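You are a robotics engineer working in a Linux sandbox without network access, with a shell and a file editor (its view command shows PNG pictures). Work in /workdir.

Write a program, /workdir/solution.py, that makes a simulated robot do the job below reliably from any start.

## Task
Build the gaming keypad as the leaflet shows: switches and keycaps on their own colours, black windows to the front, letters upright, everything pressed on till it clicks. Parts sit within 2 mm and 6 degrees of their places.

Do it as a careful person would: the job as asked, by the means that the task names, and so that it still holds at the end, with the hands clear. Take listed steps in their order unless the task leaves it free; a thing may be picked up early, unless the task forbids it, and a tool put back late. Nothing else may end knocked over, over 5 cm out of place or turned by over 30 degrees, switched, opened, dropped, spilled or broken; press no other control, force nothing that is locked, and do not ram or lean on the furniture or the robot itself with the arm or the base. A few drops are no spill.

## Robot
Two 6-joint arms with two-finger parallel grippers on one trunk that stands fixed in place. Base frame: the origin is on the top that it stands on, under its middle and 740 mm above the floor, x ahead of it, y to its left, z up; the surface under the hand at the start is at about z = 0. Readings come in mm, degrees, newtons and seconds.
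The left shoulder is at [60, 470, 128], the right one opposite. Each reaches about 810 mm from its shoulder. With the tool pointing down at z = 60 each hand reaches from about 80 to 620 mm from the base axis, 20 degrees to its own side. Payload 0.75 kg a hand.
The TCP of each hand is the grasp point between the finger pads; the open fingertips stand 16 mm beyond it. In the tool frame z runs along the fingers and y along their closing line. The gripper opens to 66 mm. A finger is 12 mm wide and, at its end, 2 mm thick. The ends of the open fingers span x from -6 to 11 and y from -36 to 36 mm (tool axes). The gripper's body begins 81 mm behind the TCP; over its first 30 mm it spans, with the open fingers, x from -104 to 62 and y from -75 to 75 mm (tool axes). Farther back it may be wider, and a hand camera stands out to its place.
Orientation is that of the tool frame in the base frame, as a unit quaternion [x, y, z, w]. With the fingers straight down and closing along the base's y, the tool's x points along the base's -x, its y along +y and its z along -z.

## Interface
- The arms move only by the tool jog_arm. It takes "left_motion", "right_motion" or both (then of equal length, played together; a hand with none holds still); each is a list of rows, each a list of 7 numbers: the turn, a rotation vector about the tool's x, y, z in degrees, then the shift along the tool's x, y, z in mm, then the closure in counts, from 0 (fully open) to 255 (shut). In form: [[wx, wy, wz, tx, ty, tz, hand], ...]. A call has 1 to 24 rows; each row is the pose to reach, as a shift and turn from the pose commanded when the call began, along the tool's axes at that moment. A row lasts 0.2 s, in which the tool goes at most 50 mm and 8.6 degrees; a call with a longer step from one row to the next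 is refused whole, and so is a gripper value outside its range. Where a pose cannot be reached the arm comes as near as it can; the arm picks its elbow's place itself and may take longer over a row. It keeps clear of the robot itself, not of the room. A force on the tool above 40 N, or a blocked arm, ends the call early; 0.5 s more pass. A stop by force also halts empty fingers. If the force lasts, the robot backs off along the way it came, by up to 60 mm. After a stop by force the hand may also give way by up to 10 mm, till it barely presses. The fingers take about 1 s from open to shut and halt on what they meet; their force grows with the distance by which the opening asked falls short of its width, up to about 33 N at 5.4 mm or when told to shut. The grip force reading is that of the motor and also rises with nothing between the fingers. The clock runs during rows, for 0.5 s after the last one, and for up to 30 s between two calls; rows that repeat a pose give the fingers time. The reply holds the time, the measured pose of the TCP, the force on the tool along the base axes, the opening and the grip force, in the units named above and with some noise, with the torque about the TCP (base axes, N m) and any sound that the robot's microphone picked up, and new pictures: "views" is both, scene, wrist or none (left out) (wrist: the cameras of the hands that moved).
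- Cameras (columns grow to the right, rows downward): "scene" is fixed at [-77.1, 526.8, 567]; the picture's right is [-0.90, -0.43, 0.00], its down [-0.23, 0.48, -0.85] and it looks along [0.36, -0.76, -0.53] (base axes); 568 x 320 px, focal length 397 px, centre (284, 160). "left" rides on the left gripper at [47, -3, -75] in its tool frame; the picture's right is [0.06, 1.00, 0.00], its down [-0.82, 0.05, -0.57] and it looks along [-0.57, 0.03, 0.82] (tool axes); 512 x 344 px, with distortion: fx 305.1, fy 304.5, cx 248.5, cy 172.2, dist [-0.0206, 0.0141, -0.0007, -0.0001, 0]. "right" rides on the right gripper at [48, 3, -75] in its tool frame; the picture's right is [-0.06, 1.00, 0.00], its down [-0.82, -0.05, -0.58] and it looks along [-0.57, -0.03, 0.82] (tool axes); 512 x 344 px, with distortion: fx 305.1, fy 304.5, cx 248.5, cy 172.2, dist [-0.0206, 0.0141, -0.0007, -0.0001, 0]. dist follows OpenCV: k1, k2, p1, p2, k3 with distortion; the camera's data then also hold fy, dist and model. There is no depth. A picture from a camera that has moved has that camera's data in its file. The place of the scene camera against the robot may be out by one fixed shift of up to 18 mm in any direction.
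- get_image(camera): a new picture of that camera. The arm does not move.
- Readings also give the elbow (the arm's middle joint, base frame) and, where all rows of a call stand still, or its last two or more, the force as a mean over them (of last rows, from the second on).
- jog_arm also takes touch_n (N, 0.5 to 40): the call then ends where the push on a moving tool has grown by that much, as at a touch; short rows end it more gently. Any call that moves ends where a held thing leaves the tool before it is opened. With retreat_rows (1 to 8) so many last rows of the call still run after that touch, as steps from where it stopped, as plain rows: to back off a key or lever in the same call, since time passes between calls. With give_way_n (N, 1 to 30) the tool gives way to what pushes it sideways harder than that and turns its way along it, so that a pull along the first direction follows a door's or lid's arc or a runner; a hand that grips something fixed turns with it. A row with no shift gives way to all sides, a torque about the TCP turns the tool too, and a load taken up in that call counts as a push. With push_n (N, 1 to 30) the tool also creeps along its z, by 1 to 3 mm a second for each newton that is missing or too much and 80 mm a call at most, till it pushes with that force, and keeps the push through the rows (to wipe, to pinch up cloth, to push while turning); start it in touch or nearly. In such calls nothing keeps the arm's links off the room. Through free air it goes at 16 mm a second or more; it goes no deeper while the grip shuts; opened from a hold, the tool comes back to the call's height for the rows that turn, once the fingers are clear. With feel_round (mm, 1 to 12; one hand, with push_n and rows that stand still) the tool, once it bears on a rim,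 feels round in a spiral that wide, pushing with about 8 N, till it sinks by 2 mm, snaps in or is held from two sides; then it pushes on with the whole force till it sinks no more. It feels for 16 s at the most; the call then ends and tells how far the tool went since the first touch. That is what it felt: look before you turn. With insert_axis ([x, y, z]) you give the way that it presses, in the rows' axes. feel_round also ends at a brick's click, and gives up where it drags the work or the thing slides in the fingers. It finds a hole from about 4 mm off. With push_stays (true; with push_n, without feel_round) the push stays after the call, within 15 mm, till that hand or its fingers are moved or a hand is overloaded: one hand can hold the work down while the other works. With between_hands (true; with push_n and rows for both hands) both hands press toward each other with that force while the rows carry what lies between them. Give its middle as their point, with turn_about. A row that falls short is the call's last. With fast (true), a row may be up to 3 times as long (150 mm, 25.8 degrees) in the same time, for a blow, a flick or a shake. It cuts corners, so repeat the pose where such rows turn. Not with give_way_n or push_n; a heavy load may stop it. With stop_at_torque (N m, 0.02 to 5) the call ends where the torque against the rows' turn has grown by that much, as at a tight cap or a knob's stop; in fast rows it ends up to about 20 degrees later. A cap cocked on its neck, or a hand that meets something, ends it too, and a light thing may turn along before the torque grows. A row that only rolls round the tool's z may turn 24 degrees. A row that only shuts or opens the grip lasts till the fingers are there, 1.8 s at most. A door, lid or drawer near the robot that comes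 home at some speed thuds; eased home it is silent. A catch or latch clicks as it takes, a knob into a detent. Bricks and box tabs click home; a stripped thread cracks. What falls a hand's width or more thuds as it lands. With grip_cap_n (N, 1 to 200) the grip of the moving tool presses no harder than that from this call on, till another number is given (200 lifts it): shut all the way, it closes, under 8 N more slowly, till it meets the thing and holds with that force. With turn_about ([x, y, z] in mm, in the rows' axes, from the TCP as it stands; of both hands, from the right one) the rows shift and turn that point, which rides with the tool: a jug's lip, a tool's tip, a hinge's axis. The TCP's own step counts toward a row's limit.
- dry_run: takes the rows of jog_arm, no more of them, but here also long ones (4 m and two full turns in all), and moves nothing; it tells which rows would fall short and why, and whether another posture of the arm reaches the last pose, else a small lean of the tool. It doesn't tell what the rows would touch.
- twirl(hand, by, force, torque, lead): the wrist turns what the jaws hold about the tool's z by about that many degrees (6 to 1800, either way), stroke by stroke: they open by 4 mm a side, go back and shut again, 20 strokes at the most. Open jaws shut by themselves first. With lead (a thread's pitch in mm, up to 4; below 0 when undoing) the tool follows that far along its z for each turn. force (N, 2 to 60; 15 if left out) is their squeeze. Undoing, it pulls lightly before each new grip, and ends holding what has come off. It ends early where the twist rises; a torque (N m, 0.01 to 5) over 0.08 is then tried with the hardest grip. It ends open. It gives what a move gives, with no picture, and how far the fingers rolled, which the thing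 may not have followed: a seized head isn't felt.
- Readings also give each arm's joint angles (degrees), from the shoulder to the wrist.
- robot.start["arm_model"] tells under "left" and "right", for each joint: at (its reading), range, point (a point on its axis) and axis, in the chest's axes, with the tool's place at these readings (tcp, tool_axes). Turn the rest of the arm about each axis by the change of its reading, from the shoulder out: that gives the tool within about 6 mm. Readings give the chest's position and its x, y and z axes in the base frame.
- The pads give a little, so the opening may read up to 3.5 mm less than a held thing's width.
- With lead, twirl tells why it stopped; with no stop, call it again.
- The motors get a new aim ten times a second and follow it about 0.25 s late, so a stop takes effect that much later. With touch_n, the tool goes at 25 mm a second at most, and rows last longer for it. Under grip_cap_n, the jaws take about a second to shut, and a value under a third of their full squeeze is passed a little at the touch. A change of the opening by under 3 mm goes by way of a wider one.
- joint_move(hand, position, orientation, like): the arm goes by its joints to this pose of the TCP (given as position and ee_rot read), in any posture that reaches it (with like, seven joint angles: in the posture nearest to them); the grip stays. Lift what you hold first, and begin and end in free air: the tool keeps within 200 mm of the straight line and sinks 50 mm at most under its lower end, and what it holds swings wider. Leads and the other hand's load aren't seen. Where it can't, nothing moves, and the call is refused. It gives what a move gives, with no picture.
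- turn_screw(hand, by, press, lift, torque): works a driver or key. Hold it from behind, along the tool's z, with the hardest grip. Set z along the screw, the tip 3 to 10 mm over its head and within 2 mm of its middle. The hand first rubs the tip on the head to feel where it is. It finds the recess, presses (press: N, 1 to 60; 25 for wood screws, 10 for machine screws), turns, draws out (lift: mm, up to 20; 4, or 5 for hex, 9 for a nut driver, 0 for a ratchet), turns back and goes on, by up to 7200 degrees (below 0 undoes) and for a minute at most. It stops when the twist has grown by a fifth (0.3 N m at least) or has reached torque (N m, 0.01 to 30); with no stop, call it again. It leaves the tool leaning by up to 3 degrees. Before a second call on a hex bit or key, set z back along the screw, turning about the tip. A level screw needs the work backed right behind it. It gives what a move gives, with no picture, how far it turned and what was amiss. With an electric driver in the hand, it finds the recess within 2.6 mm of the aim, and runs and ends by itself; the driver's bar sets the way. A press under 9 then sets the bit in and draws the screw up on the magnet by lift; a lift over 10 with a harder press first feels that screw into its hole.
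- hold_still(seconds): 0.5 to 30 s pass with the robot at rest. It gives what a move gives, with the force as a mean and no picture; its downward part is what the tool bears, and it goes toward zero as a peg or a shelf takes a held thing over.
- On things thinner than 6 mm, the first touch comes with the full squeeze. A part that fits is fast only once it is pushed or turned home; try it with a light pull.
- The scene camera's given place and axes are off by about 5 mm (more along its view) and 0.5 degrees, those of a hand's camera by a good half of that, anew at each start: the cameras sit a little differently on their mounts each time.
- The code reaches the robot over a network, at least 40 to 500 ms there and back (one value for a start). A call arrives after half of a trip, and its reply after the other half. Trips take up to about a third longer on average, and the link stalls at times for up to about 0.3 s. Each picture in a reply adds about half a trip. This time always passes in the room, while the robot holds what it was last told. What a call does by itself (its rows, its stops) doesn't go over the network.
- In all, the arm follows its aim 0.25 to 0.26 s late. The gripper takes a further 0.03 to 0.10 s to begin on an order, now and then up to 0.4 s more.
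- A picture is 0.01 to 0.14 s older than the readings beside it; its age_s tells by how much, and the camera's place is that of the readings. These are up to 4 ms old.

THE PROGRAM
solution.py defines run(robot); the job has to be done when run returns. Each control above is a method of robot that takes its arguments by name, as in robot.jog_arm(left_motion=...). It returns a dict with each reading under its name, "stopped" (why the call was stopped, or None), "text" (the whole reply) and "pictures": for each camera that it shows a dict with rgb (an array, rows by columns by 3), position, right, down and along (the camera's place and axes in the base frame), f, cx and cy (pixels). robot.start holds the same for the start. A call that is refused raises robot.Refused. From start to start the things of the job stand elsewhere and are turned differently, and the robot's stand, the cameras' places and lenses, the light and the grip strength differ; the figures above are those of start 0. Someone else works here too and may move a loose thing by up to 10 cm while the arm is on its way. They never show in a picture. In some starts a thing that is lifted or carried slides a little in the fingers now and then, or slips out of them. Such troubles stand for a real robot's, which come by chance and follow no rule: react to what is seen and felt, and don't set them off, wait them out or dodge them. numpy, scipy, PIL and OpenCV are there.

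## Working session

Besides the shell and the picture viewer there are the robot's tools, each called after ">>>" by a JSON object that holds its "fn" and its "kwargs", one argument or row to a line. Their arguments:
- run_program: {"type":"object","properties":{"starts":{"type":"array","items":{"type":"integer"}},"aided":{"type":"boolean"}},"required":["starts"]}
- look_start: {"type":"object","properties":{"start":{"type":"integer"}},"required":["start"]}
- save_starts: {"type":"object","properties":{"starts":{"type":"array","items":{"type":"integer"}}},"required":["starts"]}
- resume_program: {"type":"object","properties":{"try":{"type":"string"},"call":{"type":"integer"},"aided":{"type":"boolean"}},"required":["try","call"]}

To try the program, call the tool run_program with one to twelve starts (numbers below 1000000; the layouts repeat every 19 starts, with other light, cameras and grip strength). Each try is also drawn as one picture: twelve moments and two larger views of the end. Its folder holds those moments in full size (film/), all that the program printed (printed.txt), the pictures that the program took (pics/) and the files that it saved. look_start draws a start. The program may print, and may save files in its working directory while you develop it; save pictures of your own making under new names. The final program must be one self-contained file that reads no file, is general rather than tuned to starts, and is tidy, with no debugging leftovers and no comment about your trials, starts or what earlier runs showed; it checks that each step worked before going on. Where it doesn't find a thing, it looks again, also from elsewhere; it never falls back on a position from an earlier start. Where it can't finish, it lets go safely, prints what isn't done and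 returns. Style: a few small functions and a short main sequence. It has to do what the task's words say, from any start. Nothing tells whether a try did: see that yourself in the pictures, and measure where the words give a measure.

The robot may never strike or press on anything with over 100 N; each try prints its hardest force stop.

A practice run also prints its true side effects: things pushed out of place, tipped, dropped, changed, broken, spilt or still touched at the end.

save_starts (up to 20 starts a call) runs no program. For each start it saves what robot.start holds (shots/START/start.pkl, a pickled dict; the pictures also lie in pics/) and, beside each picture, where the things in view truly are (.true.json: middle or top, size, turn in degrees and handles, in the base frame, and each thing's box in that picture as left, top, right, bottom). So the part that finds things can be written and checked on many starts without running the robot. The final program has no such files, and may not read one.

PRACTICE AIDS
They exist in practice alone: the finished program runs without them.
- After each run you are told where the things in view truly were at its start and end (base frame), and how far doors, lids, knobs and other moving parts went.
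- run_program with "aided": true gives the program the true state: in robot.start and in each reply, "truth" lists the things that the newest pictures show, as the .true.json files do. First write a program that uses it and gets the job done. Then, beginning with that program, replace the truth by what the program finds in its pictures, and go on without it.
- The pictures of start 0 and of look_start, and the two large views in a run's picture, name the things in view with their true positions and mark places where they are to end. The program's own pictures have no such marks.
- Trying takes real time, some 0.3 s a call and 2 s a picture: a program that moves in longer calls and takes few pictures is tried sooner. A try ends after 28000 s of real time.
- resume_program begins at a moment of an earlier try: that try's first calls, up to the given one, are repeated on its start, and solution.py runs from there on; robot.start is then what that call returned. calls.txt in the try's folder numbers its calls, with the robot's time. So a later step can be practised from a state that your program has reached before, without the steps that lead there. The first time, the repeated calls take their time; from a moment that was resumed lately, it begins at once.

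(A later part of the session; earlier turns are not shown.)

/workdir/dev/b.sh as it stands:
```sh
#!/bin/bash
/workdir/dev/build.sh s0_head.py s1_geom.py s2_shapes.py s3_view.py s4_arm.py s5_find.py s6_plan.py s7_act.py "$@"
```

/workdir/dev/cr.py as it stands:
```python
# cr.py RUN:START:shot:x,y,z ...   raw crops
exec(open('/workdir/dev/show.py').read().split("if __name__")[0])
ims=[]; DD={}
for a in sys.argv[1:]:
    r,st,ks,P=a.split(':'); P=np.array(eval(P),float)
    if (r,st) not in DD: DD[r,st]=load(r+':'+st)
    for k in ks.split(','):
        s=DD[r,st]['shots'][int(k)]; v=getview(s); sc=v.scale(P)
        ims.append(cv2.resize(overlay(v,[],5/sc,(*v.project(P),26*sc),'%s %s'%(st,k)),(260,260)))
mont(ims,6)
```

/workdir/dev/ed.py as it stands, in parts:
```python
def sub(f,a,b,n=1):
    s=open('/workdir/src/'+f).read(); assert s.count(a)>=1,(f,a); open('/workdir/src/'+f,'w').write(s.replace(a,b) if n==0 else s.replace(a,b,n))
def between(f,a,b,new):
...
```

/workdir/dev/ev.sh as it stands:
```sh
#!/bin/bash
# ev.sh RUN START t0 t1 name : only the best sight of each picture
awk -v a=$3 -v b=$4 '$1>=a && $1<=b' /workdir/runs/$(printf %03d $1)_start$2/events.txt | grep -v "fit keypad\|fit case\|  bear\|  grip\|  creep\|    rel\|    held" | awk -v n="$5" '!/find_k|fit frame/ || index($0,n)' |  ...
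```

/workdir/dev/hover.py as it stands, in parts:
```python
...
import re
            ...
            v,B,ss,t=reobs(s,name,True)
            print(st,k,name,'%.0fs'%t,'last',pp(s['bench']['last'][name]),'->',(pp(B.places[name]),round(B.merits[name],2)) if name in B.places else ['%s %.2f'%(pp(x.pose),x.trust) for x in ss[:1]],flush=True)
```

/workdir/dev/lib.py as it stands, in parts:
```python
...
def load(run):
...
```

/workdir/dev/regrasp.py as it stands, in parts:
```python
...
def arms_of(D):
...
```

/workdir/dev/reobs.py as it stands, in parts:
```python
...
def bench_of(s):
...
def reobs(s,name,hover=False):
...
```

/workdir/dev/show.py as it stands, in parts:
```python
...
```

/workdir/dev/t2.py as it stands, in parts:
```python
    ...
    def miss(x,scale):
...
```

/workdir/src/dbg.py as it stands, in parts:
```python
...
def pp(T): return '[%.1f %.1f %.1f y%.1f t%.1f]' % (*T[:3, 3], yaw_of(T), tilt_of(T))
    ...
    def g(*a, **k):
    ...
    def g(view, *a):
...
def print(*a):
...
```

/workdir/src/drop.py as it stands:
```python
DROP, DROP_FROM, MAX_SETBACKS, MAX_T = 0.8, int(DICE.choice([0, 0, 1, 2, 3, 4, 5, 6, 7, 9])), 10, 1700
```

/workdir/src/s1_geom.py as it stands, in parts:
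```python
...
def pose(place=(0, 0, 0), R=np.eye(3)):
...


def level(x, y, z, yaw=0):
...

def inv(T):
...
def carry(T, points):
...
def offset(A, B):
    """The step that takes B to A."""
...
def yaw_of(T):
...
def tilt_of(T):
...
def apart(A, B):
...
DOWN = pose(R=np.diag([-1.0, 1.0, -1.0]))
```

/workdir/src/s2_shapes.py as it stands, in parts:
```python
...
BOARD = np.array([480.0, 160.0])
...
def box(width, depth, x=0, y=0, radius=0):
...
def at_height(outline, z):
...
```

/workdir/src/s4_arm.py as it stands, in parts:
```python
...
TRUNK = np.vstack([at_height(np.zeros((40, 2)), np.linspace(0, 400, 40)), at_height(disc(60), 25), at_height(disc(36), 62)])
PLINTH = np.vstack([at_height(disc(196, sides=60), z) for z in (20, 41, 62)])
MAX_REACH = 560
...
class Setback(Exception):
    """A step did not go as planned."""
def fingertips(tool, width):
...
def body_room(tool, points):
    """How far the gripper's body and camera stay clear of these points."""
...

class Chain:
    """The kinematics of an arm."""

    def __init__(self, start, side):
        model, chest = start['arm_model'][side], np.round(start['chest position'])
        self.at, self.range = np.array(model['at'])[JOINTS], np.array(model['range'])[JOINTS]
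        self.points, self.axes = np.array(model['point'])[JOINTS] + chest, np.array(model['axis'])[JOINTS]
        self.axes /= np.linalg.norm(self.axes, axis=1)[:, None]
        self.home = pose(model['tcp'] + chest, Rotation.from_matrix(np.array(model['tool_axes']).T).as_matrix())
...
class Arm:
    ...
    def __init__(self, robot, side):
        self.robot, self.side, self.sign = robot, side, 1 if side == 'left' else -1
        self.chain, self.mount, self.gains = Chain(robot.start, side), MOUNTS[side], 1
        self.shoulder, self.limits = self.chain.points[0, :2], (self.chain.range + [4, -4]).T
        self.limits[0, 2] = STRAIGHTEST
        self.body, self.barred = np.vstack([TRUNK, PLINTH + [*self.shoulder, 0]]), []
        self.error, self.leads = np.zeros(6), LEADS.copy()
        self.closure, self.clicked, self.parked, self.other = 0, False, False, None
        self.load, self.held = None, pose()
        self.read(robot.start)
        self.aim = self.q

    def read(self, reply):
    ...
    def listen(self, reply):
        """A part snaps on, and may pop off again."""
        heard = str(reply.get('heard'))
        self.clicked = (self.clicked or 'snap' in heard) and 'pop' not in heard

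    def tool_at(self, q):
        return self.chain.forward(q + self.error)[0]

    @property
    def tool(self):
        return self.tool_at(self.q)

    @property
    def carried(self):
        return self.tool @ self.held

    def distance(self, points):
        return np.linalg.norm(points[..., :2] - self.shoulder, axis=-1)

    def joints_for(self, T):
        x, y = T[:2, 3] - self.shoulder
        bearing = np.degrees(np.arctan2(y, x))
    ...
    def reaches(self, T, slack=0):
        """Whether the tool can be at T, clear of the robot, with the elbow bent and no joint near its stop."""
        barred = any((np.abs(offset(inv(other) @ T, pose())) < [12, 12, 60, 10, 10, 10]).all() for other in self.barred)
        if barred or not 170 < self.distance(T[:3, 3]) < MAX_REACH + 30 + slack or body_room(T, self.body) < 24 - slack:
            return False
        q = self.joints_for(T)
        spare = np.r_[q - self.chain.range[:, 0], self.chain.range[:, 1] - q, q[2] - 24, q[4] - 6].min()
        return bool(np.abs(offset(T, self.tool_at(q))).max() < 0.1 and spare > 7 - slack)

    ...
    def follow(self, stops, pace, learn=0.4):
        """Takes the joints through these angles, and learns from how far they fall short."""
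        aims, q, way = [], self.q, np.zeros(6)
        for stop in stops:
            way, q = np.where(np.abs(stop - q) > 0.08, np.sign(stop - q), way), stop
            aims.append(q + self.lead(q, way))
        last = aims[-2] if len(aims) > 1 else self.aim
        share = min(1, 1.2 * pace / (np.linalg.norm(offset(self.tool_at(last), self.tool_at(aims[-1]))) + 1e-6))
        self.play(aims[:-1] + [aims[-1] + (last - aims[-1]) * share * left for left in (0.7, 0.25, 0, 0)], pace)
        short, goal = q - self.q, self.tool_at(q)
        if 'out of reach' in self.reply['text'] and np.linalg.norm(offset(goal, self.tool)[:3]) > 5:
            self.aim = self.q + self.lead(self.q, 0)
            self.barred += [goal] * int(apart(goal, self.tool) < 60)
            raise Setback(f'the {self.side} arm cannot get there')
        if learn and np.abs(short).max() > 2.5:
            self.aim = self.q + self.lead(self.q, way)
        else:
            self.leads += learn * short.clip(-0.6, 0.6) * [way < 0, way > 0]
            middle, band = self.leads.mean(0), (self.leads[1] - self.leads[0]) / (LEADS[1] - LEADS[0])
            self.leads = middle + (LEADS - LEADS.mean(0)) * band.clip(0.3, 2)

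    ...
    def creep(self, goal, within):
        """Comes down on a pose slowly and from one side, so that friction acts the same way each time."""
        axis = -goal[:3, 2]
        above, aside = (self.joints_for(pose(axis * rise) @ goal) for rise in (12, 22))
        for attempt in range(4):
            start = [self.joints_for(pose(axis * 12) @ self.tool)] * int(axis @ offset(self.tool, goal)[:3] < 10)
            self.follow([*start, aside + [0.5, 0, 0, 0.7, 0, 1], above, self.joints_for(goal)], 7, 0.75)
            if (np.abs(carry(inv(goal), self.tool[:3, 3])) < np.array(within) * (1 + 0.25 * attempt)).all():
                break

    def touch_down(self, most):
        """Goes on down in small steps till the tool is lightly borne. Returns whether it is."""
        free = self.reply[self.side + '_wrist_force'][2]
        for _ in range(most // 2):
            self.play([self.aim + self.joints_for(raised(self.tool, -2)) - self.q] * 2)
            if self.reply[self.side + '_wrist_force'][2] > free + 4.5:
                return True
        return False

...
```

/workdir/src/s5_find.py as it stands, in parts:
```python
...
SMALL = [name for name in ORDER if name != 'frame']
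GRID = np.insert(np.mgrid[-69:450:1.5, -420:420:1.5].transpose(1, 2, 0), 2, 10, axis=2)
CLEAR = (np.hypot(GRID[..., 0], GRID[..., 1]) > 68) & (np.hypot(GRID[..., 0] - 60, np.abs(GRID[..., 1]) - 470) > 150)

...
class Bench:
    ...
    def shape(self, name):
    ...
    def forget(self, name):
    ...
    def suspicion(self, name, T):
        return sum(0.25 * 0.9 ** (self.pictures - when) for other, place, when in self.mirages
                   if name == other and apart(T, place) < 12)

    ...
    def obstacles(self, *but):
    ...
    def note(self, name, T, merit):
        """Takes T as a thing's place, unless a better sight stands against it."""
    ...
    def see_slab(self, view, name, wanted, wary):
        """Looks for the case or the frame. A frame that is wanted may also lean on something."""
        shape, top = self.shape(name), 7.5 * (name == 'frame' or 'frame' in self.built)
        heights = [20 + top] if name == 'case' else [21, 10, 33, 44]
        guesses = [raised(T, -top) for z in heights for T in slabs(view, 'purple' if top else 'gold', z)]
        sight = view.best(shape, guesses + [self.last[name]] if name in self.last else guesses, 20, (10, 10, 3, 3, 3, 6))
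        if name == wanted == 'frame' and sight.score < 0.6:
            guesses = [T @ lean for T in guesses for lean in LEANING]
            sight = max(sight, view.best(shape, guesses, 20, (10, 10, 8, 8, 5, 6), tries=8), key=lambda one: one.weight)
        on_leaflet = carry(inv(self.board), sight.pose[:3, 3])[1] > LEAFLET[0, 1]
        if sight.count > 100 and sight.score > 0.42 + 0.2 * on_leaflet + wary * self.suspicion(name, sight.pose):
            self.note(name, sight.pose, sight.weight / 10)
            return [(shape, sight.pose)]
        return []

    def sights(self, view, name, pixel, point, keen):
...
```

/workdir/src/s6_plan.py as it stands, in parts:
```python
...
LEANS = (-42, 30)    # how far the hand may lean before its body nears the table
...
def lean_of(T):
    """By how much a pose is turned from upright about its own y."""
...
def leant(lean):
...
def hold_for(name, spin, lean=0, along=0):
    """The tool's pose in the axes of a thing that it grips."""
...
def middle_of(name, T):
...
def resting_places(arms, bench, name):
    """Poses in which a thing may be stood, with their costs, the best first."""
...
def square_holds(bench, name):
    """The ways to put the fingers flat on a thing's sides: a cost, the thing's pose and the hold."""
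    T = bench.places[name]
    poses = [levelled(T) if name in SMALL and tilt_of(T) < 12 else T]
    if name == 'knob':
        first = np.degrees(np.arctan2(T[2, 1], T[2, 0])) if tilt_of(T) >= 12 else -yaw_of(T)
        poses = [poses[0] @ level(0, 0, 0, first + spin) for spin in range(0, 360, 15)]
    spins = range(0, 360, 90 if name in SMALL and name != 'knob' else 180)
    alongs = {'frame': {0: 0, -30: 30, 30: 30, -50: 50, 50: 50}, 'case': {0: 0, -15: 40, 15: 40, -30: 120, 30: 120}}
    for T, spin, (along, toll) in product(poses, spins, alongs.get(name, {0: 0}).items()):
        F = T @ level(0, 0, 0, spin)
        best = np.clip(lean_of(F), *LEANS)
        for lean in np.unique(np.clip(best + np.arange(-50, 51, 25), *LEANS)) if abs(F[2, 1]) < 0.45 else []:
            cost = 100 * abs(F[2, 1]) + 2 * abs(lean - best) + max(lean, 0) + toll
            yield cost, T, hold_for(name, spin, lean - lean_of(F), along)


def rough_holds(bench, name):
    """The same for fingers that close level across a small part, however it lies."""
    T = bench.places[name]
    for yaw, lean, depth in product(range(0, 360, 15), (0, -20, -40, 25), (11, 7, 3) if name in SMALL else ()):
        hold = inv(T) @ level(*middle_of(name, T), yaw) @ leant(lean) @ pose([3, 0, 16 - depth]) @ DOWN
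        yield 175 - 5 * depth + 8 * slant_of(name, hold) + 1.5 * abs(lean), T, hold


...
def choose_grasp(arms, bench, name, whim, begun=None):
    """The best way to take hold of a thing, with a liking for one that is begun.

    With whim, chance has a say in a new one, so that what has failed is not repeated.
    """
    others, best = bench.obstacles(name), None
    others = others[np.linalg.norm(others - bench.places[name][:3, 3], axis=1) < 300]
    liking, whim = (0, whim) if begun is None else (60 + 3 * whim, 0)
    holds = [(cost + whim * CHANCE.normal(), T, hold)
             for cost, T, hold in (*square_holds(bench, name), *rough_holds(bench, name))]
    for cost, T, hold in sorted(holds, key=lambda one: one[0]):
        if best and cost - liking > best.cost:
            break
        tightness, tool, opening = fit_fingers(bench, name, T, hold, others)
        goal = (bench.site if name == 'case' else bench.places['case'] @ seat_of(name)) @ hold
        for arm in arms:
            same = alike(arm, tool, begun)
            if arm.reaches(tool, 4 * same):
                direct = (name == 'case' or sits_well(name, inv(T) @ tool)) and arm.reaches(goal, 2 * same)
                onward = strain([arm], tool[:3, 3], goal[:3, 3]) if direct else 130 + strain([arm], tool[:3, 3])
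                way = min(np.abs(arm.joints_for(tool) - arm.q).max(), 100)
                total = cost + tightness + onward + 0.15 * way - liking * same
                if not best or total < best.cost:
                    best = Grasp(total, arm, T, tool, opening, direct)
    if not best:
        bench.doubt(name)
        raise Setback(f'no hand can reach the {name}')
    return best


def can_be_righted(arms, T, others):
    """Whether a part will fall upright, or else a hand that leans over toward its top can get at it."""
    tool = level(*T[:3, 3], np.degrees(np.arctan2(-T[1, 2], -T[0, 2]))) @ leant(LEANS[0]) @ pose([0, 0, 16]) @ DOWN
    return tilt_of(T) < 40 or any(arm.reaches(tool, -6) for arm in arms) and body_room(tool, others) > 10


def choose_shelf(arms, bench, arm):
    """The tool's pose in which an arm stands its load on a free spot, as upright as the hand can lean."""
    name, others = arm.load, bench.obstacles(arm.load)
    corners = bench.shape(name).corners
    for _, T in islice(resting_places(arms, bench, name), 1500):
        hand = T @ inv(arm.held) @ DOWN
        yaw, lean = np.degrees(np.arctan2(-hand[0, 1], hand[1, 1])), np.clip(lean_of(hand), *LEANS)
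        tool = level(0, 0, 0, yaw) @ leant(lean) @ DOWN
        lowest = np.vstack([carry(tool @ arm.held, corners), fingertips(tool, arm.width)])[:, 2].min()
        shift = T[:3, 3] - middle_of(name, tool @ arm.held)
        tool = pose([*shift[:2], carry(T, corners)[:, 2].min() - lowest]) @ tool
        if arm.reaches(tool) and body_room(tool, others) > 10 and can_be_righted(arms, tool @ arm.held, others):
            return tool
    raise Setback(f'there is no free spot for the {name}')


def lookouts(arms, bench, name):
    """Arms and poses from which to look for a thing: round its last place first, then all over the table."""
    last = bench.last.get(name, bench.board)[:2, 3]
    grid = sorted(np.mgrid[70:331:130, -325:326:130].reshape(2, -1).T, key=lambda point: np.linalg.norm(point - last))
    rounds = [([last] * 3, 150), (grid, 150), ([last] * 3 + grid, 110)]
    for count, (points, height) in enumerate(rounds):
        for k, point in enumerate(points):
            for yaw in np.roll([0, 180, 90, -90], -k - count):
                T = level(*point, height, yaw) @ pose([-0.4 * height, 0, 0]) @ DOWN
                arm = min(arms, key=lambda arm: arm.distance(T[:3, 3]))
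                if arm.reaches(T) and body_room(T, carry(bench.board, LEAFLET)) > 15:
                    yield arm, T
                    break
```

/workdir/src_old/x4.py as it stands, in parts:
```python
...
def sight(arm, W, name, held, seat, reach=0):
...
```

```bash
cd /workdir; dev/ev.sh 26 189 1328 1500 "yellow cap" | cut -c1-150; echo; dev/ev.sh 26 191 1362 1600 "green cap" | cut -c1-100
```

```text
1329 drop at [123 25 64 y-122 t18]
1330 PRINT yellow cap: FORCED DROP
1340 #123 left [185 22 149 y180 t0] w 65.9
1340 yellow cap [178 44 11 y-4 t176] 1.01 0.90
1340 grasp yellow cap left [175 41 19 y-137 t5] cost 208 open 25
1354 #124 left [174 35 52 y-137 t5] w 65.9
1354 yellow cap [177 44 11 y-141 t178] 1.04 0.84
1354 grasp yellow cap left [181 39 20 y132 t42] cost 164 open 30
1367 #125 left [199 19 43 y132 t42] w 65.9
1367 yellow cap [178 43 10 y175 t178] 0.84 0.75
1367 grasp yellow cap left [178 44 22 y-47 t17] cost 226 open 36
1383 #126 left [169 53 52 y-48 t17] w 65.9
1383 yellow cap [177 44 11 y-34 t177] 1.03 0.82
1383 grasp yellow cap left [181 39 20 y132 t42] cost 164 open 30
1401 #127 left [195 20 43 y132 t40] w 65.9
1401 yellow cap [178 42 10 y-118 t177] 0.83 0.76
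1401 grasp yellow cap left [172 49 17 y132 t30] cost 224 open 25
1401 PRINT yellow cap: the yellow cap looks different each time
1411 grasp yellow cap left [172 49 17 y132 t30] cost 225 open 25
1419 #128 left [161 63 43 y132 t30] w 65.9
1419 yellow cap [177 44 11 y-48 t177] 1.09 0.88
1419 grasp yellow cap left [182 39 20 y133 t42] cost 170 open 30
1435 #129 left [199 17 42 y133 t40] w 65.9
1435 yellow cap [177 43 10 y132 t177] 0.85 0.77
1435 grasp yellow cap left [175 46 18 y132 t5] cost 210 open 25
1444 ! out of reach, approached as far as the arm can: row 1 (row 1: joint 5 at its end (1 is at the shoulder); short by 9.
1444 PRINT yellow cap: the left arm cannot get there
1446 grasp yellow cap left [177 44 19 y-47 t17] cost 197 open 25
1458 #130 left [172 59 45 y-46 t17] w 65.9
1458 yellow cap [176 44 11 y-34 t178] 0.99 0.82
1458 grasp yellow cap left [176 45 20 y-47 t20] cost 96 open 25
1486 #131 left [187 45 24 y-47 t21] w 26.3
1486 fit yellow cap [183 45 11 y-42 t178] 0.07/145 [ 6 0 -0 -0. 0. 2]
1486 PRINT yellow cap: the yellow cap is not between the fingers
1493 #132 left [114 42 136 y-0 t1] w 65.3
1493 yellow cap [192 42 9 y-3 t75] 0.85 0.80

1362 drop at [158 -15 59 y-63 t12]
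1363 PRINT green cap: FORCED DROP
1370 #127 right [97 -15 146 y-0 t0] w 66.1
1370 green cap [162 -8 9 y-135 t172] 0.95 0.84
1370 grasp green cap right [168 -5 19 y-157 t42] cost 178 open 36
1382 #128 right [186 3 30 y-157 t43] w 66.1
1382 green cap [162 -6 12 y-152 t178] 1.15 0.85
1382 grasp green cap right [165 -11 21 y114 t42] cost 222 open 25
1395 #129 right [174 -30 47 y114 t42] w 66.1
1395 green cap [160 -10 11 y-82 t179] 1.03 0.86
1395 grasp green cap right [166 -8 20 y-155 t42] cost 156 open 36
1407 #130 right [189 1 45 y-155 t42] w 66.1
1407 green cap [161 -6 11 y-67 t179] 1.17 0.88
1407 grasp green cap right [163 -6 21 y-155 t20] cost 243 open 30
1418 #131 right [173 -2 52 y-155 t19] w 66.1
1418 green cap [161 -8 11 y-100 t176] 0.93 0.72
1418 grasp green cap right [162 -7 21 y-155 t20] cost 186 open 25
1429 #132 right [164 -7 22 y-155 t19] w 24.5
1429 fit green cap [161 -8 12 y-93 t177] 0.72/146 [-0. -0 0 -0 -0 0]
1434 best_spin green cap [161 -8 12 y28 t178] 0.80 0.76
1436 #133 right [164 -8 21 y-155 t19] w 17.5
1436 fit green cap [161 -9 12 y2 t177] 0.59/85 [ 0 0 -0 -0 -0 -0]
1438 took [ 1. 0 -26 -0 -163 -0]
1438 shelf green cap [270 -36 18 y-90 t133]
1459 #134 right [207 -36 146 y0 t0] w 66.2
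1459 green cap [269 -46 19 y-7 t176] 1.16 0.87
1459 grasp green cap right [268 -52 29 y89 t42] cost 178 open 36
1468 #135 right [268 -74 56 y89 t42] w 66.2
1468 green cap [269 -48 17 y163 t179] 1.11 0.86
1468 grasp green cap left [269 -42 26 y-91 t42] cost 173 open 36
1483 #136 left [267 -22 50 y-91 t42] w 66.0
1483 green cap [269 -46 16 y120 t179] 1.09 0.86
1483 grasp green cap right [269 -53 25 y89 t42] cost 162 open 36
1498 #137 right [268 -74 52 y88 t42] w 66.2
1498 green cap [269 -48 17 y73 t179] 1.11 0.84
1498 grasp green cap left [269 -42 26 y-91 t42] cost 172 open 36
1516 #138 left [266 -21 49 y-91 t42] w 66.0
1516 green cap [269 -46 16 y-84 t179] 1.08 0.86
1516 grasp green cap right [268 -52 25 y88 t42] cost 162 open 36
1516 PRINT green cap: the green cap looks different each time
1524 grasp green cap right [268 -52 25 y88 t42] cost 173 open 36
1534 #139 right [268 -74 51 y88 t42] w 66.2
1534 green cap [269 -48 17 y146 t179] 1.11 0.85
1534 grasp green cap left [269 -42 26 y-91 t42] cost 173 open 36
1553 #140 left [268 -22 51 y-91 t42] w 66.0
1553 green cap [269 -46 16 y-82 t179] 1.08 0.84
1553 grasp green cap right [268 -52 25 y88 t42] cost 161 open 36
1569 #141 right [267 -71 52 y88 t42] w 66.2
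1569 green cap [268 -48 17 y109 t179] 1.11 0.88
1569 grasp green cap left [268 -42 26 y-91 t42] cost 174 open 36
1588 #142 left [268 -22 51 y-91 t42] w 66.0
1588 green cap [269 -46 16 y-0 t179] 1.09 0.87
1588 grasp green cap right [268 -52 25 y88 t42] cost 160 open 36
1588 PRINT green cap: the green cap looks different each time
1598 grasp green cap right [269 -50 24 y-91 t5] cost 147 open 36
```

```bash
cd /workdir; cat > /tmp/e3.py <<'EOF'
exec(open('/workdir/dev/ed.py').read())
f='s5_find.py'
sub(f,"np.mgrid[-69:450:1.5,","np.mgrid[-33:450:1.5,")
sub(f,"CLEAR = (np.hypot(GRID[..., 0], GRID[..., 1]) > 68) & (np.hypot(GRID[..., 0] - 60, np.abs(GRID[..., 1]) - 470) > 150)",
"CLEAR = np.all([np.linalg.norm(GRID[..., :2] - middle, axis=-1) > radius\n                for middle, radius in (((0, 0), 44), ((-30, 0), 70), ((60, 470), 150), ((60, -470), 150))], axis=0)")
sub(f,'''        return sum(0.25 * 0.9 ** (self.pictures - when) for other, place, when in self.mirages
                   if name == other and apart(T, place) < 12)''',
'''        """How much better a sight has to be: where one has proved wrong, and for pale parts by the grey trunk."""
        by_trunk = name.startswith(('white', 'knob')) and (T[0, 3] < 0 or apart(T, pose()) < 70)
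        return 0.2 * by_trunk + sum(0.25 * 0.9 ** (self.pictures - when) for other, place, when in self.mirages
                                    if name == other and apart(T, place) < 12)''')
sub(f,'''            self.note(name, sight.pose, sight.weight / 10)
            return [(shape, sight.pose)]
        return []''','''            self.note(name, sight.pose, sight.weight / 10)
        elif not (name in self.places and sight.score > 0.25 and apart(sight.pose, self.places[name]) < 8):
            return []
        return [(shape, sight.pose)]''')
sub(f,"RESTS = ","RIM = at_height(np.linspace(box(*BOARD), np.roll(box(*BOARD), 1, 0), 120).reshape(-1, 2), 2)\nRESTS = ")

f='s4_arm.py'
sub(f,"""        self.body, self.barred = np.vstack([TRUNK, PLINTH + [*self.shoulder, 0]]), []""",
"""        self.body, self.missed, self.barred = np.vstack([TRUNK, PLINTH + [*self.shoulder, 0]]), [], []""")
sub(f,"""        barred = any((np.abs(offset(inv(other) @ T, pose())) < [12, 12, 60, 10, 10, 10]).all() for other in self.barred)
        if barred or not 170 < self.distance(T[:3, 3]) < MAX_REACH + 30 + slack or body_room(T, self.body) < 24 - slack:
            return False
""","""        if (not 170 < self.distance(T[:3, 3]) < MAX_REACH + 30 + slack or body_room(T, self.body) < 24 - slack
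                or among(T, self.barred)):
            return False
""")
sub(f,"""class Chain:""",'''def among(tool, others):
    """Whether a pose of the tool is much the same as one of these, or on the way down to it."""
    return any((np.abs(offset(inv(other) @ tool, pose())) < [12, 12, 60, 10, 10, 10]).all() for other in others)


class Chain:''')
sub(f,"""            self.barred += [goal] * int(apart(goal, self.tool) < 60)
""","""            (self.barred if apart(goal, self.tool) < 60 or among(goal, self.missed) else self.missed).append(goal)
""")
sub(f,"""        else:
            self.leads += learn""","""        elif self.borne < 8:
            self.leads += learn""")
sub(f,"""    def distance(self, points):""",'''    @property
    def borne(self):
        """The force with which something holds the tool up."""
        return self.reply[self.side + '_wrist_force'][2]

    def distance(self, points):''')
sub(f,"""            if (np.abs(carry(inv(goal), self.tool[:3, 3])) < np.array(within) * (1 + 0.25 * attempt)).all():
                break""","""            miss = np.abs(carry(inv(goal), self.tool[:3, 3])) / within
            if miss.max() < 1 + 0.25 * attempt or self.borne > 8:
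                break""")
sub(f,"free = self.reply[self.side + '_wrist_force'][2]","free = self.borne")
sub(f,"if self.reply[self.side + '_wrist_force'][2] > free + 4.5:","if self.borne > free + 4.5:")

f='s6_plan.py'
between(f,"        F = T @ level(0, 0, 0, spin)\n","def rough_holds(",'''        F = T @ level(0, 0, 0, spin)
        bests = LEANS if abs(lean_of(F)) > 150 else [np.clip(lean_of(F), *LEANS)]
        for best in bests if abs(F[2, 1]) < 0.6 else []:
            for lean in np.unique(np.clip(best + np.arange(-50, 51, 25), *LEANS)):
                cost = 100 * abs(F[2, 1]) + 2 * abs(lean - best) + max(lean, 0) + toll
                yield cost, T, hold_for(name, spin, lean - lean_of(F), along)


''')
sub(f,"others, best = bench.obstacles(name), None","others, best = np.vstack([bench.obstacles(name), carry(bench.board, RIM)]), None")
between(f,"def choose_shelf(","def lookouts(",'''def standing(arm, bench, T, share):
    """The tool's pose that stands its load at T, with this share of the lean that the hand can give to right it."""
    hand, corners = T @ inv(arm.held) @ DOWN, bench.shape(arm.load).corners
    yaw, lean = np.degrees(np.arctan2(-hand[0, 1], hand[1, 1])), np.clip(lean_of(hand), *LEANS)
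    tool = level(0, 0, 0, yaw) @ leant(share * lean) @ DOWN
    lowest = np.vstack([carry(tool @ arm.held, corners), fingertips(tool, arm.width)])[:, 2].min()
    shift = T[:3, 3] - middle_of(arm.load, tool @ arm.held)
    return pose([*shift[:2], carry(T, corners)[:, 2].min() - lowest]) @ tool


def choose_shelf(arms, bench, arm):
    """The tool's pose in which an arm stands its load on a free spot: upright, or so that it can be righted next."""
    others, least, best = bench.obstacles(arm.load), np.inf, None
    for cost, T in resting_places(arms, bench, arm.load):
        if cost >= least:
            break
        for share, toll in ((1, 0), (0, 150)) if arm.load in SMALL else ((1, 0),):
            tool = standing(arm, bench, T, share)
            if cost + toll < least and arm.reaches(tool) and body_room(tool, others) > 10:
                total = cost + toll + 300 * (not can_be_righted(arms, tool @ arm.held, others))
                least, best = (total, tool) if total < least else (least, best)
    if best is None:
        raise Setback(f'there is no free spot for the {arm.load}')
    return best


''')
sub(f,"return tilt_of(T) < 40 or any(arm.reaches(tool, -6) for arm in arms) and body_room(tool, others) > 10","return tilt_of(T) < 40 or body_room(tool, others) > 10 and any(arm.reaches(tool, -4) for arm in arms)")
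EOF
python3 /tmp/e3.py; dev/b.sh dbg.py drop.py
cat > /tmp/t.py <<'EOF'
import sys
exec(open('/workdir/dev/regrasp.py').read().rsplit("\nif __name__",1)[0])
D=load('26:190'); arms=arms_of(D)
for k in (125,129):
    s=D['shots'][k]; B=bench_of(s); arm=arms[0]; arm.load='knob'; arm.held=inv(s['tool'])@s['fits'][-1][1][0]; arm.width=18.5; B.forget('knob')
    t=time.process_time(); T=choose_shelf(arms,B,arm); print(pp(T@DOWN),pp(T@arm.held),can_be_righted(arms,T@arm.held,B.obstacles('knob')),time.process_time()-t)
for run,name,ks in (('26:194','green cap',(150,)),('26:189','yellow cap',(123,124,125,126)),('26:189','red cap',(94,95)),('26:191','green cap',(135,136))):
    D=load(run); arms=arms_of(D)
    for k in ks:
        v,B,ss,t=reobs(D['shots'][k],name,True); B.site=B.places['case']; t=time.process_time(); g=choose_grasp(arms,B,name,0)
        print(run,k,g.arm.side,g.tool[:3,3].round(),'yaw %.0f tilt %.0f cost %.0f open %.0f  %.1fs'%(yaw_of(g.tool@DOWN),tilt_of(g.tool@DOWN),g.cost,g.opening,time.process_time()-t))
D=load('26:186')
for k in range(95,125):
    v,B,ss,t=reobs(D['shots'][k],'yellow cap')
    if 'yellow cap' in B.places:
        arms=arms_of(D); B.site=B.places['case']; print(k,pp(B.places['yellow cap']),ss[0].trust); g=choose_grasp(arms,B,'yellow cap',0)
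        print(g.arm.side,g.tool[:3,3].round(),'yaw %.0f tilt %.0f cost %.0f open %.0f'%(yaw_of(g.tool@DOWN),tilt_of(g.tool@DOWN),g.cost,g.opening)); break
EOF
export OMP_NUM_THREADS=1; python3 dev/hover.py 26:188 26:183 26:186 26:191 26:194 | cut -c1-170 > /tmp/h1 & python3 /tmp/t.py; wait; cat /tmp/h1
```

```text
built
[158.1 -109.7 23.2 z(-0.67 0.00 0.74) r0.00] [160.0 -110.1 6.7 z(0.69 0.02 0.72) r0.01] True 13.681308036999999
[270.1 -29.8 26.9 z(0.00 0.50 0.87) r0.00] [270.0 -34.9 12.8 z(-0.00 -0.69 0.72) r0.00] True 14.914940399999999
26:194 150 right [174. -67.  18.] yaw 115 tilt 0 cost 75 open 25  0.2s
26:189 123 left [178.  45.  23.] yaw -48 tilt 17 cost 241 open 25  4.6s
26:189 124 left [177.  45.  23.] yaw -48 tilt 17 cost 244 open 30  3.9s
26:189 125 left [173.  50.  17.] yaw 132 tilt 30 cost 251 open 25  4.0s
26:189 126 left [176.  45.  22.] yaw -48 tilt 17 cost 236 open 30  4.8s
26:189 94 left [175.  43.  21.] yaw -39 tilt 17 cost 203 open 25  2.6s
26:189 95 left [170.  47.  17.] yaw 141 tilt 30 cost 214 open 25  3.2s
26:191 135 right [269. -55.  27.] yaw 89 tilt 42 cost 162 open 36  1.1s
26:191 136 right [269. -53.  26.] yaw 89 tilt 42 cost 162 open 36  1.1s
188 139 blue cap 4s last [134.9 -47.3 28.5 z(-0.05 0.14 -0.99) r0.01] -> ['[135.9 -46.3 28.3 z(0.00 0.01 -1.00) r0.00] 0.55']
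188 141 blue cap 5s last [135.9 -46.5 29.6 z(0.02 0.08 -1.00) r0.05] -> ('[136.3 -46.1 27.1 z(-0.04 -0.03 -1.00) r0.01]', np.float64(1.14))
188 147 blue cap 5s last [135.3 -46.7 32.1 z(-0.00 0.09 -1.00) r0.04] -> ('[136.2 -46.4 27.0 z(-0.05 -0.02 -1.00) r0.00]', np.float64(1.17))
188 153 blue cap 4s last [135.3 -46.7 32.4 z(0.02 0.11 -0.99) r0.07] -> ['[135.5 -46.0 27.7 z(-0.00 -0.01 -1.00) r0.01] 0.54']
188 159 blue cap 4s last [135.5 -46.8 33.0 z(0.00 0.07 -1.00) r0.03] -> ('[135.8 -46.4 26.5 z(-0.06 -0.03 -1.00) r0.00]', np.float64(1.16))
183 53 white switch 1s last [-30.6 66.3 10.0 z(0.01 -0.11 -0.99) r0.00] -> ['[-24.4 63.5 7.0 z(-0.96 -0.28 -0.08) r0.03] 0.07']
186 54 white switch 4s last [101.4 125.0 18.8 z(0.20 -0.08 -0.98) r0.02] -> ['[99.6 126.5 1.8 z(-0.11 -0.01 0.99) r0.06] 0.52']
186 56 white switch 5s last [100.6 125.1 17.5 z(0.30 0.05 -0.95) r0.13] -> ['[103.6 125.7 10.9 z(0.44 -0.15 -0.89) r0.01] 0.52']
191 95 yellow cap 6s last [186.2 10.7 9.6 z(-0.09 0.16 -0.98) r0.10] -> ['[187.5 17.2 8.5 z(-0.71 -0.64 0.28) r0.21] 0.63']
191 97 yellow cap 14s last [116.4 13.1 23.6 z(0.00 0.73 0.68) r0.07] -> ['[106.2 42.1 25.2 z(-0.98 0.02 0.18) r0.05] 0.58']
194 53 green switch 5s last [175.1 2.6 12.7 z(-0.12 -0.00 -0.99) r0.01] -> ['[172.1 1.5 9.2 z(-0.12 0.98 -0.16) r0.02] 0.61']
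```

```bash
cd /workdir; sed -i "s/\['%s %.2f'%(pp(x.pose),x.trust) for x in ss\[:1\]\]/['%s %.2f %.2f'%(pp(x.pose),x.look,x.score) for x in [*ss[:1],max(ss,key=lambda x:x.score)]] if ss else ''/" dev/hover.py; export OMP_NUM_THREADS=1; python3 dev/hover.py 26:188 26:194 | grep -v float64| cut -c1-200 > /tmp/h1 & python3 dev/hover.py 26:186 26:191 | cut -c1-200; wait; cat /tmp/h1; dev/ev.sh 26 186 918 1010 "yellow cap"; python3 dev/cr.py 26:186:53,54,55,56:101,125,8 26:191:94,95:186,12,6 26:194:52,53:175,2,8 26:186:88,89,90,91,92,93,94,95,96,97:46,21,5
```

```text
186 54 white switch 5s last [101.4 125.0 18.8 z(0.20 -0.08 -0.98) r0.02] -> ['[99.6 126.5 1.8 z(-0.11 -0.01 0.99) r0.06] 0.33 0.48', '[107.4 124.3 13.1 z(0.46 -0.16 -0.87) r0.02] 0.23 0.71']
186 56 white switch 5s last [100.6 125.1 17.5 z(0.30 0.05 -0.95) r0.13] -> ['[103.6 125.7 10.9 z(0.44 -0.15 -0.89) r0.01] 0.20 0.80', '[103.6 125.7 10.9 z(0.44 -0.15 -0.89) r0.01] 0.20 0.80']
191 95 yellow cap 5s last [186.2 10.7 9.6 z(-0.09 0.16 -0.98) r0.10] -> ['[187.5 17.2 8.5 z(-0.71 -0.64 0.28) r0.21] 0.44 0.47', '[135.2 45.3 23.6 z(0.65 -0.00 -0.76) r0.04] 0.07 0.60']
191 97 yellow cap 12s last [116.4 13.1 23.6 z(0.00 0.73 0.68) r0.07] -> ['[106.2 42.1 25.2 z(-0.98 0.02 0.18) r0.05] 0.36 0.53', '[188.9 9.1 5.2 z(0.14 -0.22 -0.97) r0.17] -0.10 0.69']
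188 139 blue cap 5s last [134.9 -47.3 28.5 z(-0.05 0.14 -0.99) r0.01] -> ['[135.9 -46.3 28.3 z(0.00 0.01 -1.00) r0.00] 0.32 0.56', '[128.3 -48.1 11.9 z(0.76 0.37 -0.53) r0.09] 0.04 0.60']
188 153 blue cap 4s last [135.3 -46.7 32.4 z(0.02 0.11 -0.99) r0.07] -> ['[135.5 -46.0 27.7 z(-0.00 -0.01 -1.00) r0.01] 0.33 0.53', '[135.5 -46.0 27.7 z(-0.00 -0.01 -1.00) r0.01] 0.33 0.53']
194 53 green switch 5s last [175.1 2.6 12.7 z(-0.12 -0.00 -0.99) r0.01] -> ['[172.1 1.5 9.2 z(-0.12 0.98 -0.16) r0.02] 0.40 0.51', '[185.0 -1.1 12.7 z(-0.14 0.88 -0.45) r0.09] 0.09 0.55']
 918 drop at [104 29 47 y-77 t14]
 919 PRINT yellow cap: FORCED DROP
 930 #88 left [164 28 150 y-179 t0] w 66.1
 930 yellow cap [123 43 18 y-88 t1] 0.72 0.41
 939 #89 left [163 29 148 y179 t0] w 66.1
 956 #90 right [105 -29 149 y90 t0] w 65.9
 973 #91 left [132 64 150 y-180 t0] w 66.1
 993 #92 right [131 -66 151 y179 t0] w 65.9
```

View /workdir/my/m.png

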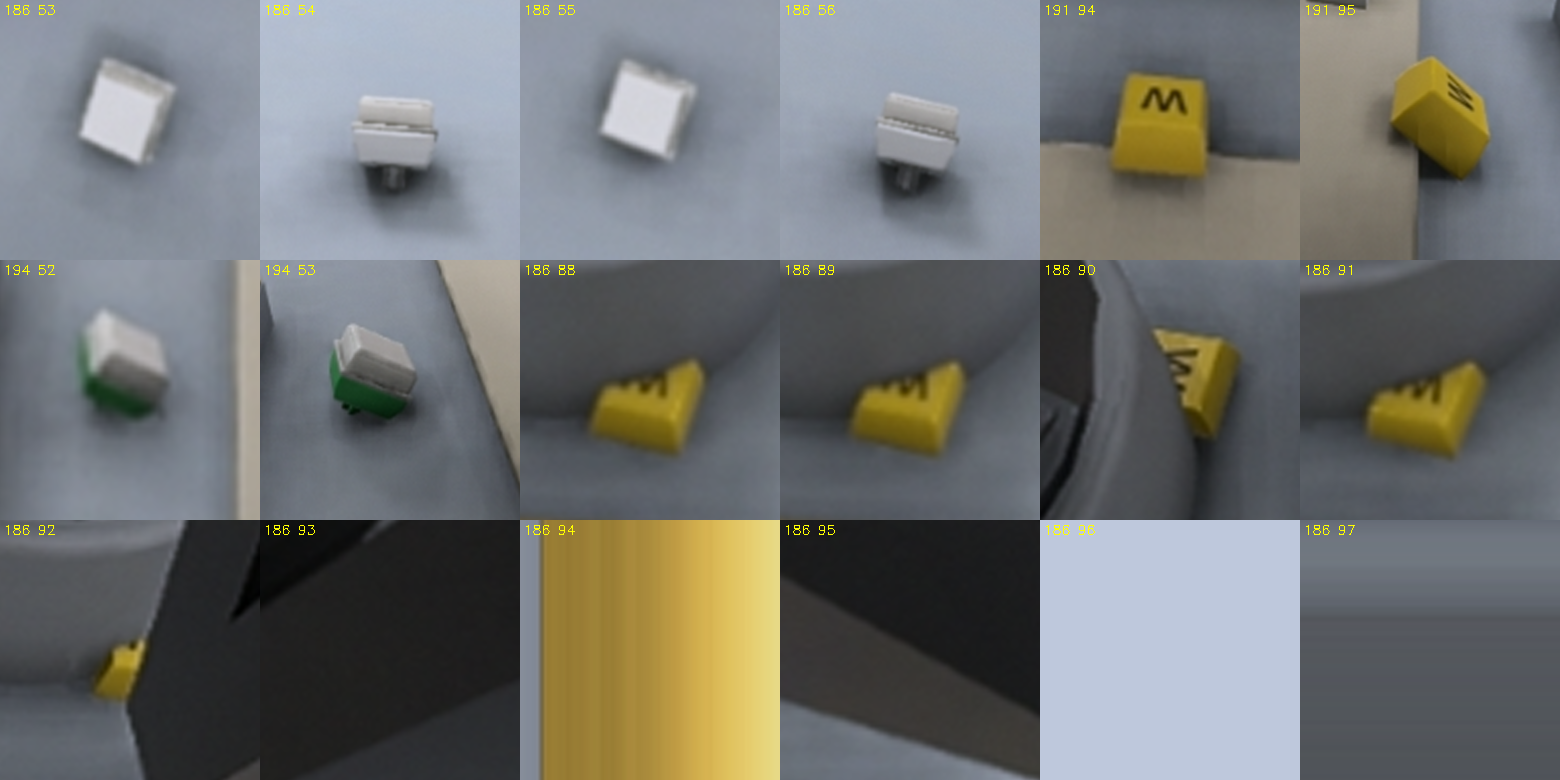

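```bash
cd /workdir; ls; ls dev src bak; wc -l src/*; cat dev/b.sh
```

```text
__pycache__
bak
dev
my
pics
runs
shots
solution.py
src
src_old
start0
bak:
a
b
c
d

dev:
an1.py
an2.py
an3.py
an4.py
arm1.py
b.sh
base0.py
build.sh
cover.py
cr.py
crop.py
ed.py
ev.sh
fitparts.py
fp.py
hover.py
hyp.sh
kin.py
lay.py
lib.py
mk.py
mk2.py
mont.py
obs.sh
p1.py
presses.py
prof.py
rect.py
regrasp.py
reobs.py
shapes_dev.py
show.py
t1.py
t10.py
t11.py
t12.py
t13.py
t14.py
t15.py
t16.py
t17.py
t18.py
t19.py
t2.py
t20.py
t21.py
t22.py
t23.py
t3.py
t4.py
t5.py
t6.py
t7.py
t8.py
t9.py
tools.py
vis.py

src:
dbg.py
drop.py
s0_head.py
s1_geom.py
s2_shapes.py
s3_view.py
s4_arm.py
s5_find.py
s6_plan.py
s7_act.py
x5.py
x6.py
  123 src/dbg.py
    1 src/drop.py
   17 src/s0_head.py
   69 src/s1_geom.py
  181 src/s2_shapes.py
  252 src/s3_view.py
  269 src/s4_arm.py
  328 src/s5_find.py
  235 src/s6_plan.py
  269 src/s7_act.py
   20 src/x5.py
   25 src/x6.py
 1789 total
#!/bin/bash
/workdir/dev/build.sh s0_head.py s1_geom.py s2_shapes.py s3_view.py s4_arm.py s5_find.py s6_plan.py s7_act.py "$@"
```

```bash
cd /workdir; cat src/s0*.py src/s1*.py
```

```text
"""Builds the gaming keypad: switches, keycaps, top frame and volume knob, in the leaflet's order.

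Poses are 4 x 4 matrices in the base frame (mm, degrees). A part's own axes have x along the
row of keys (red to knob), y to the back and z up.
"""
from contextlib import suppress
from functools import cached_property
from itertools import islice, product
from typing import NamedTuple

import cv2
import numpy as np
from scipy.optimize import least_squares
from scipy.spatial import cKDTree
from scipy.spatial.transform import Rotation


# ---------------------------------------------------------------- poses

def turn(vector):
    return cv2.Rodrigues(np.radians(np.asarray(vector, float)))[0]


def turn_of(R):
    return np.degrees(cv2.Rodrigues(R)[0].ravel())


def pose(place=(0, 0, 0), R=np.eye(3)):
    T = np.eye(4)
    T[:3, :3], T[:3, 3] = R, place
    return T


def level(x, y, z, yaw=0):
    return pose([x, y, z], turn([0, 0, yaw]))


def inv(T):
    return pose(-T[:3, :3].T @ T[:3, 3], T[:3, :3].T)


def carry(T, points):
    return np.asarray(points, float) @ T[:3, :3].T + T[:3, 3]


def moved(T, step):
    """T shifted by step[:3] and turned about its own origin by step[3:], both in base axes."""
    return pose(T[:3, 3] + step[:3], turn(step[3:]) @ T[:3, :3])


def offset(A, B):
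    """The step that takes B to A."""
    return np.concatenate([A[:3, 3] - B[:3, 3], turn_of(A[:3, :3] @ B[:3, :3].T)])


def raised(T, height):
    return pose([0, 0, height]) @ T


def yaw_of(T):
    return np.degrees(np.arctan2(T[1, 0] - T[0, 1], T[0, 0] + T[1, 1]))


def tilt_of(T):
    return np.degrees(np.arccos(np.clip(T[2, 2], -1, 1)))


def levelled(T):
    return level(*T[:3, 3], yaw_of(T))


def apart(A, B):
    return np.linalg.norm(A[:2, 3] - B[:2, 3])


def wrapped(angle):
    return (angle + 180) % 360 - 180


def ramp(x, low, high):
    return np.clip((x - low) / (high - low), 0, 1)


DOWN = pose(R=np.diag([-1.0, 1.0, -1.0]))
```

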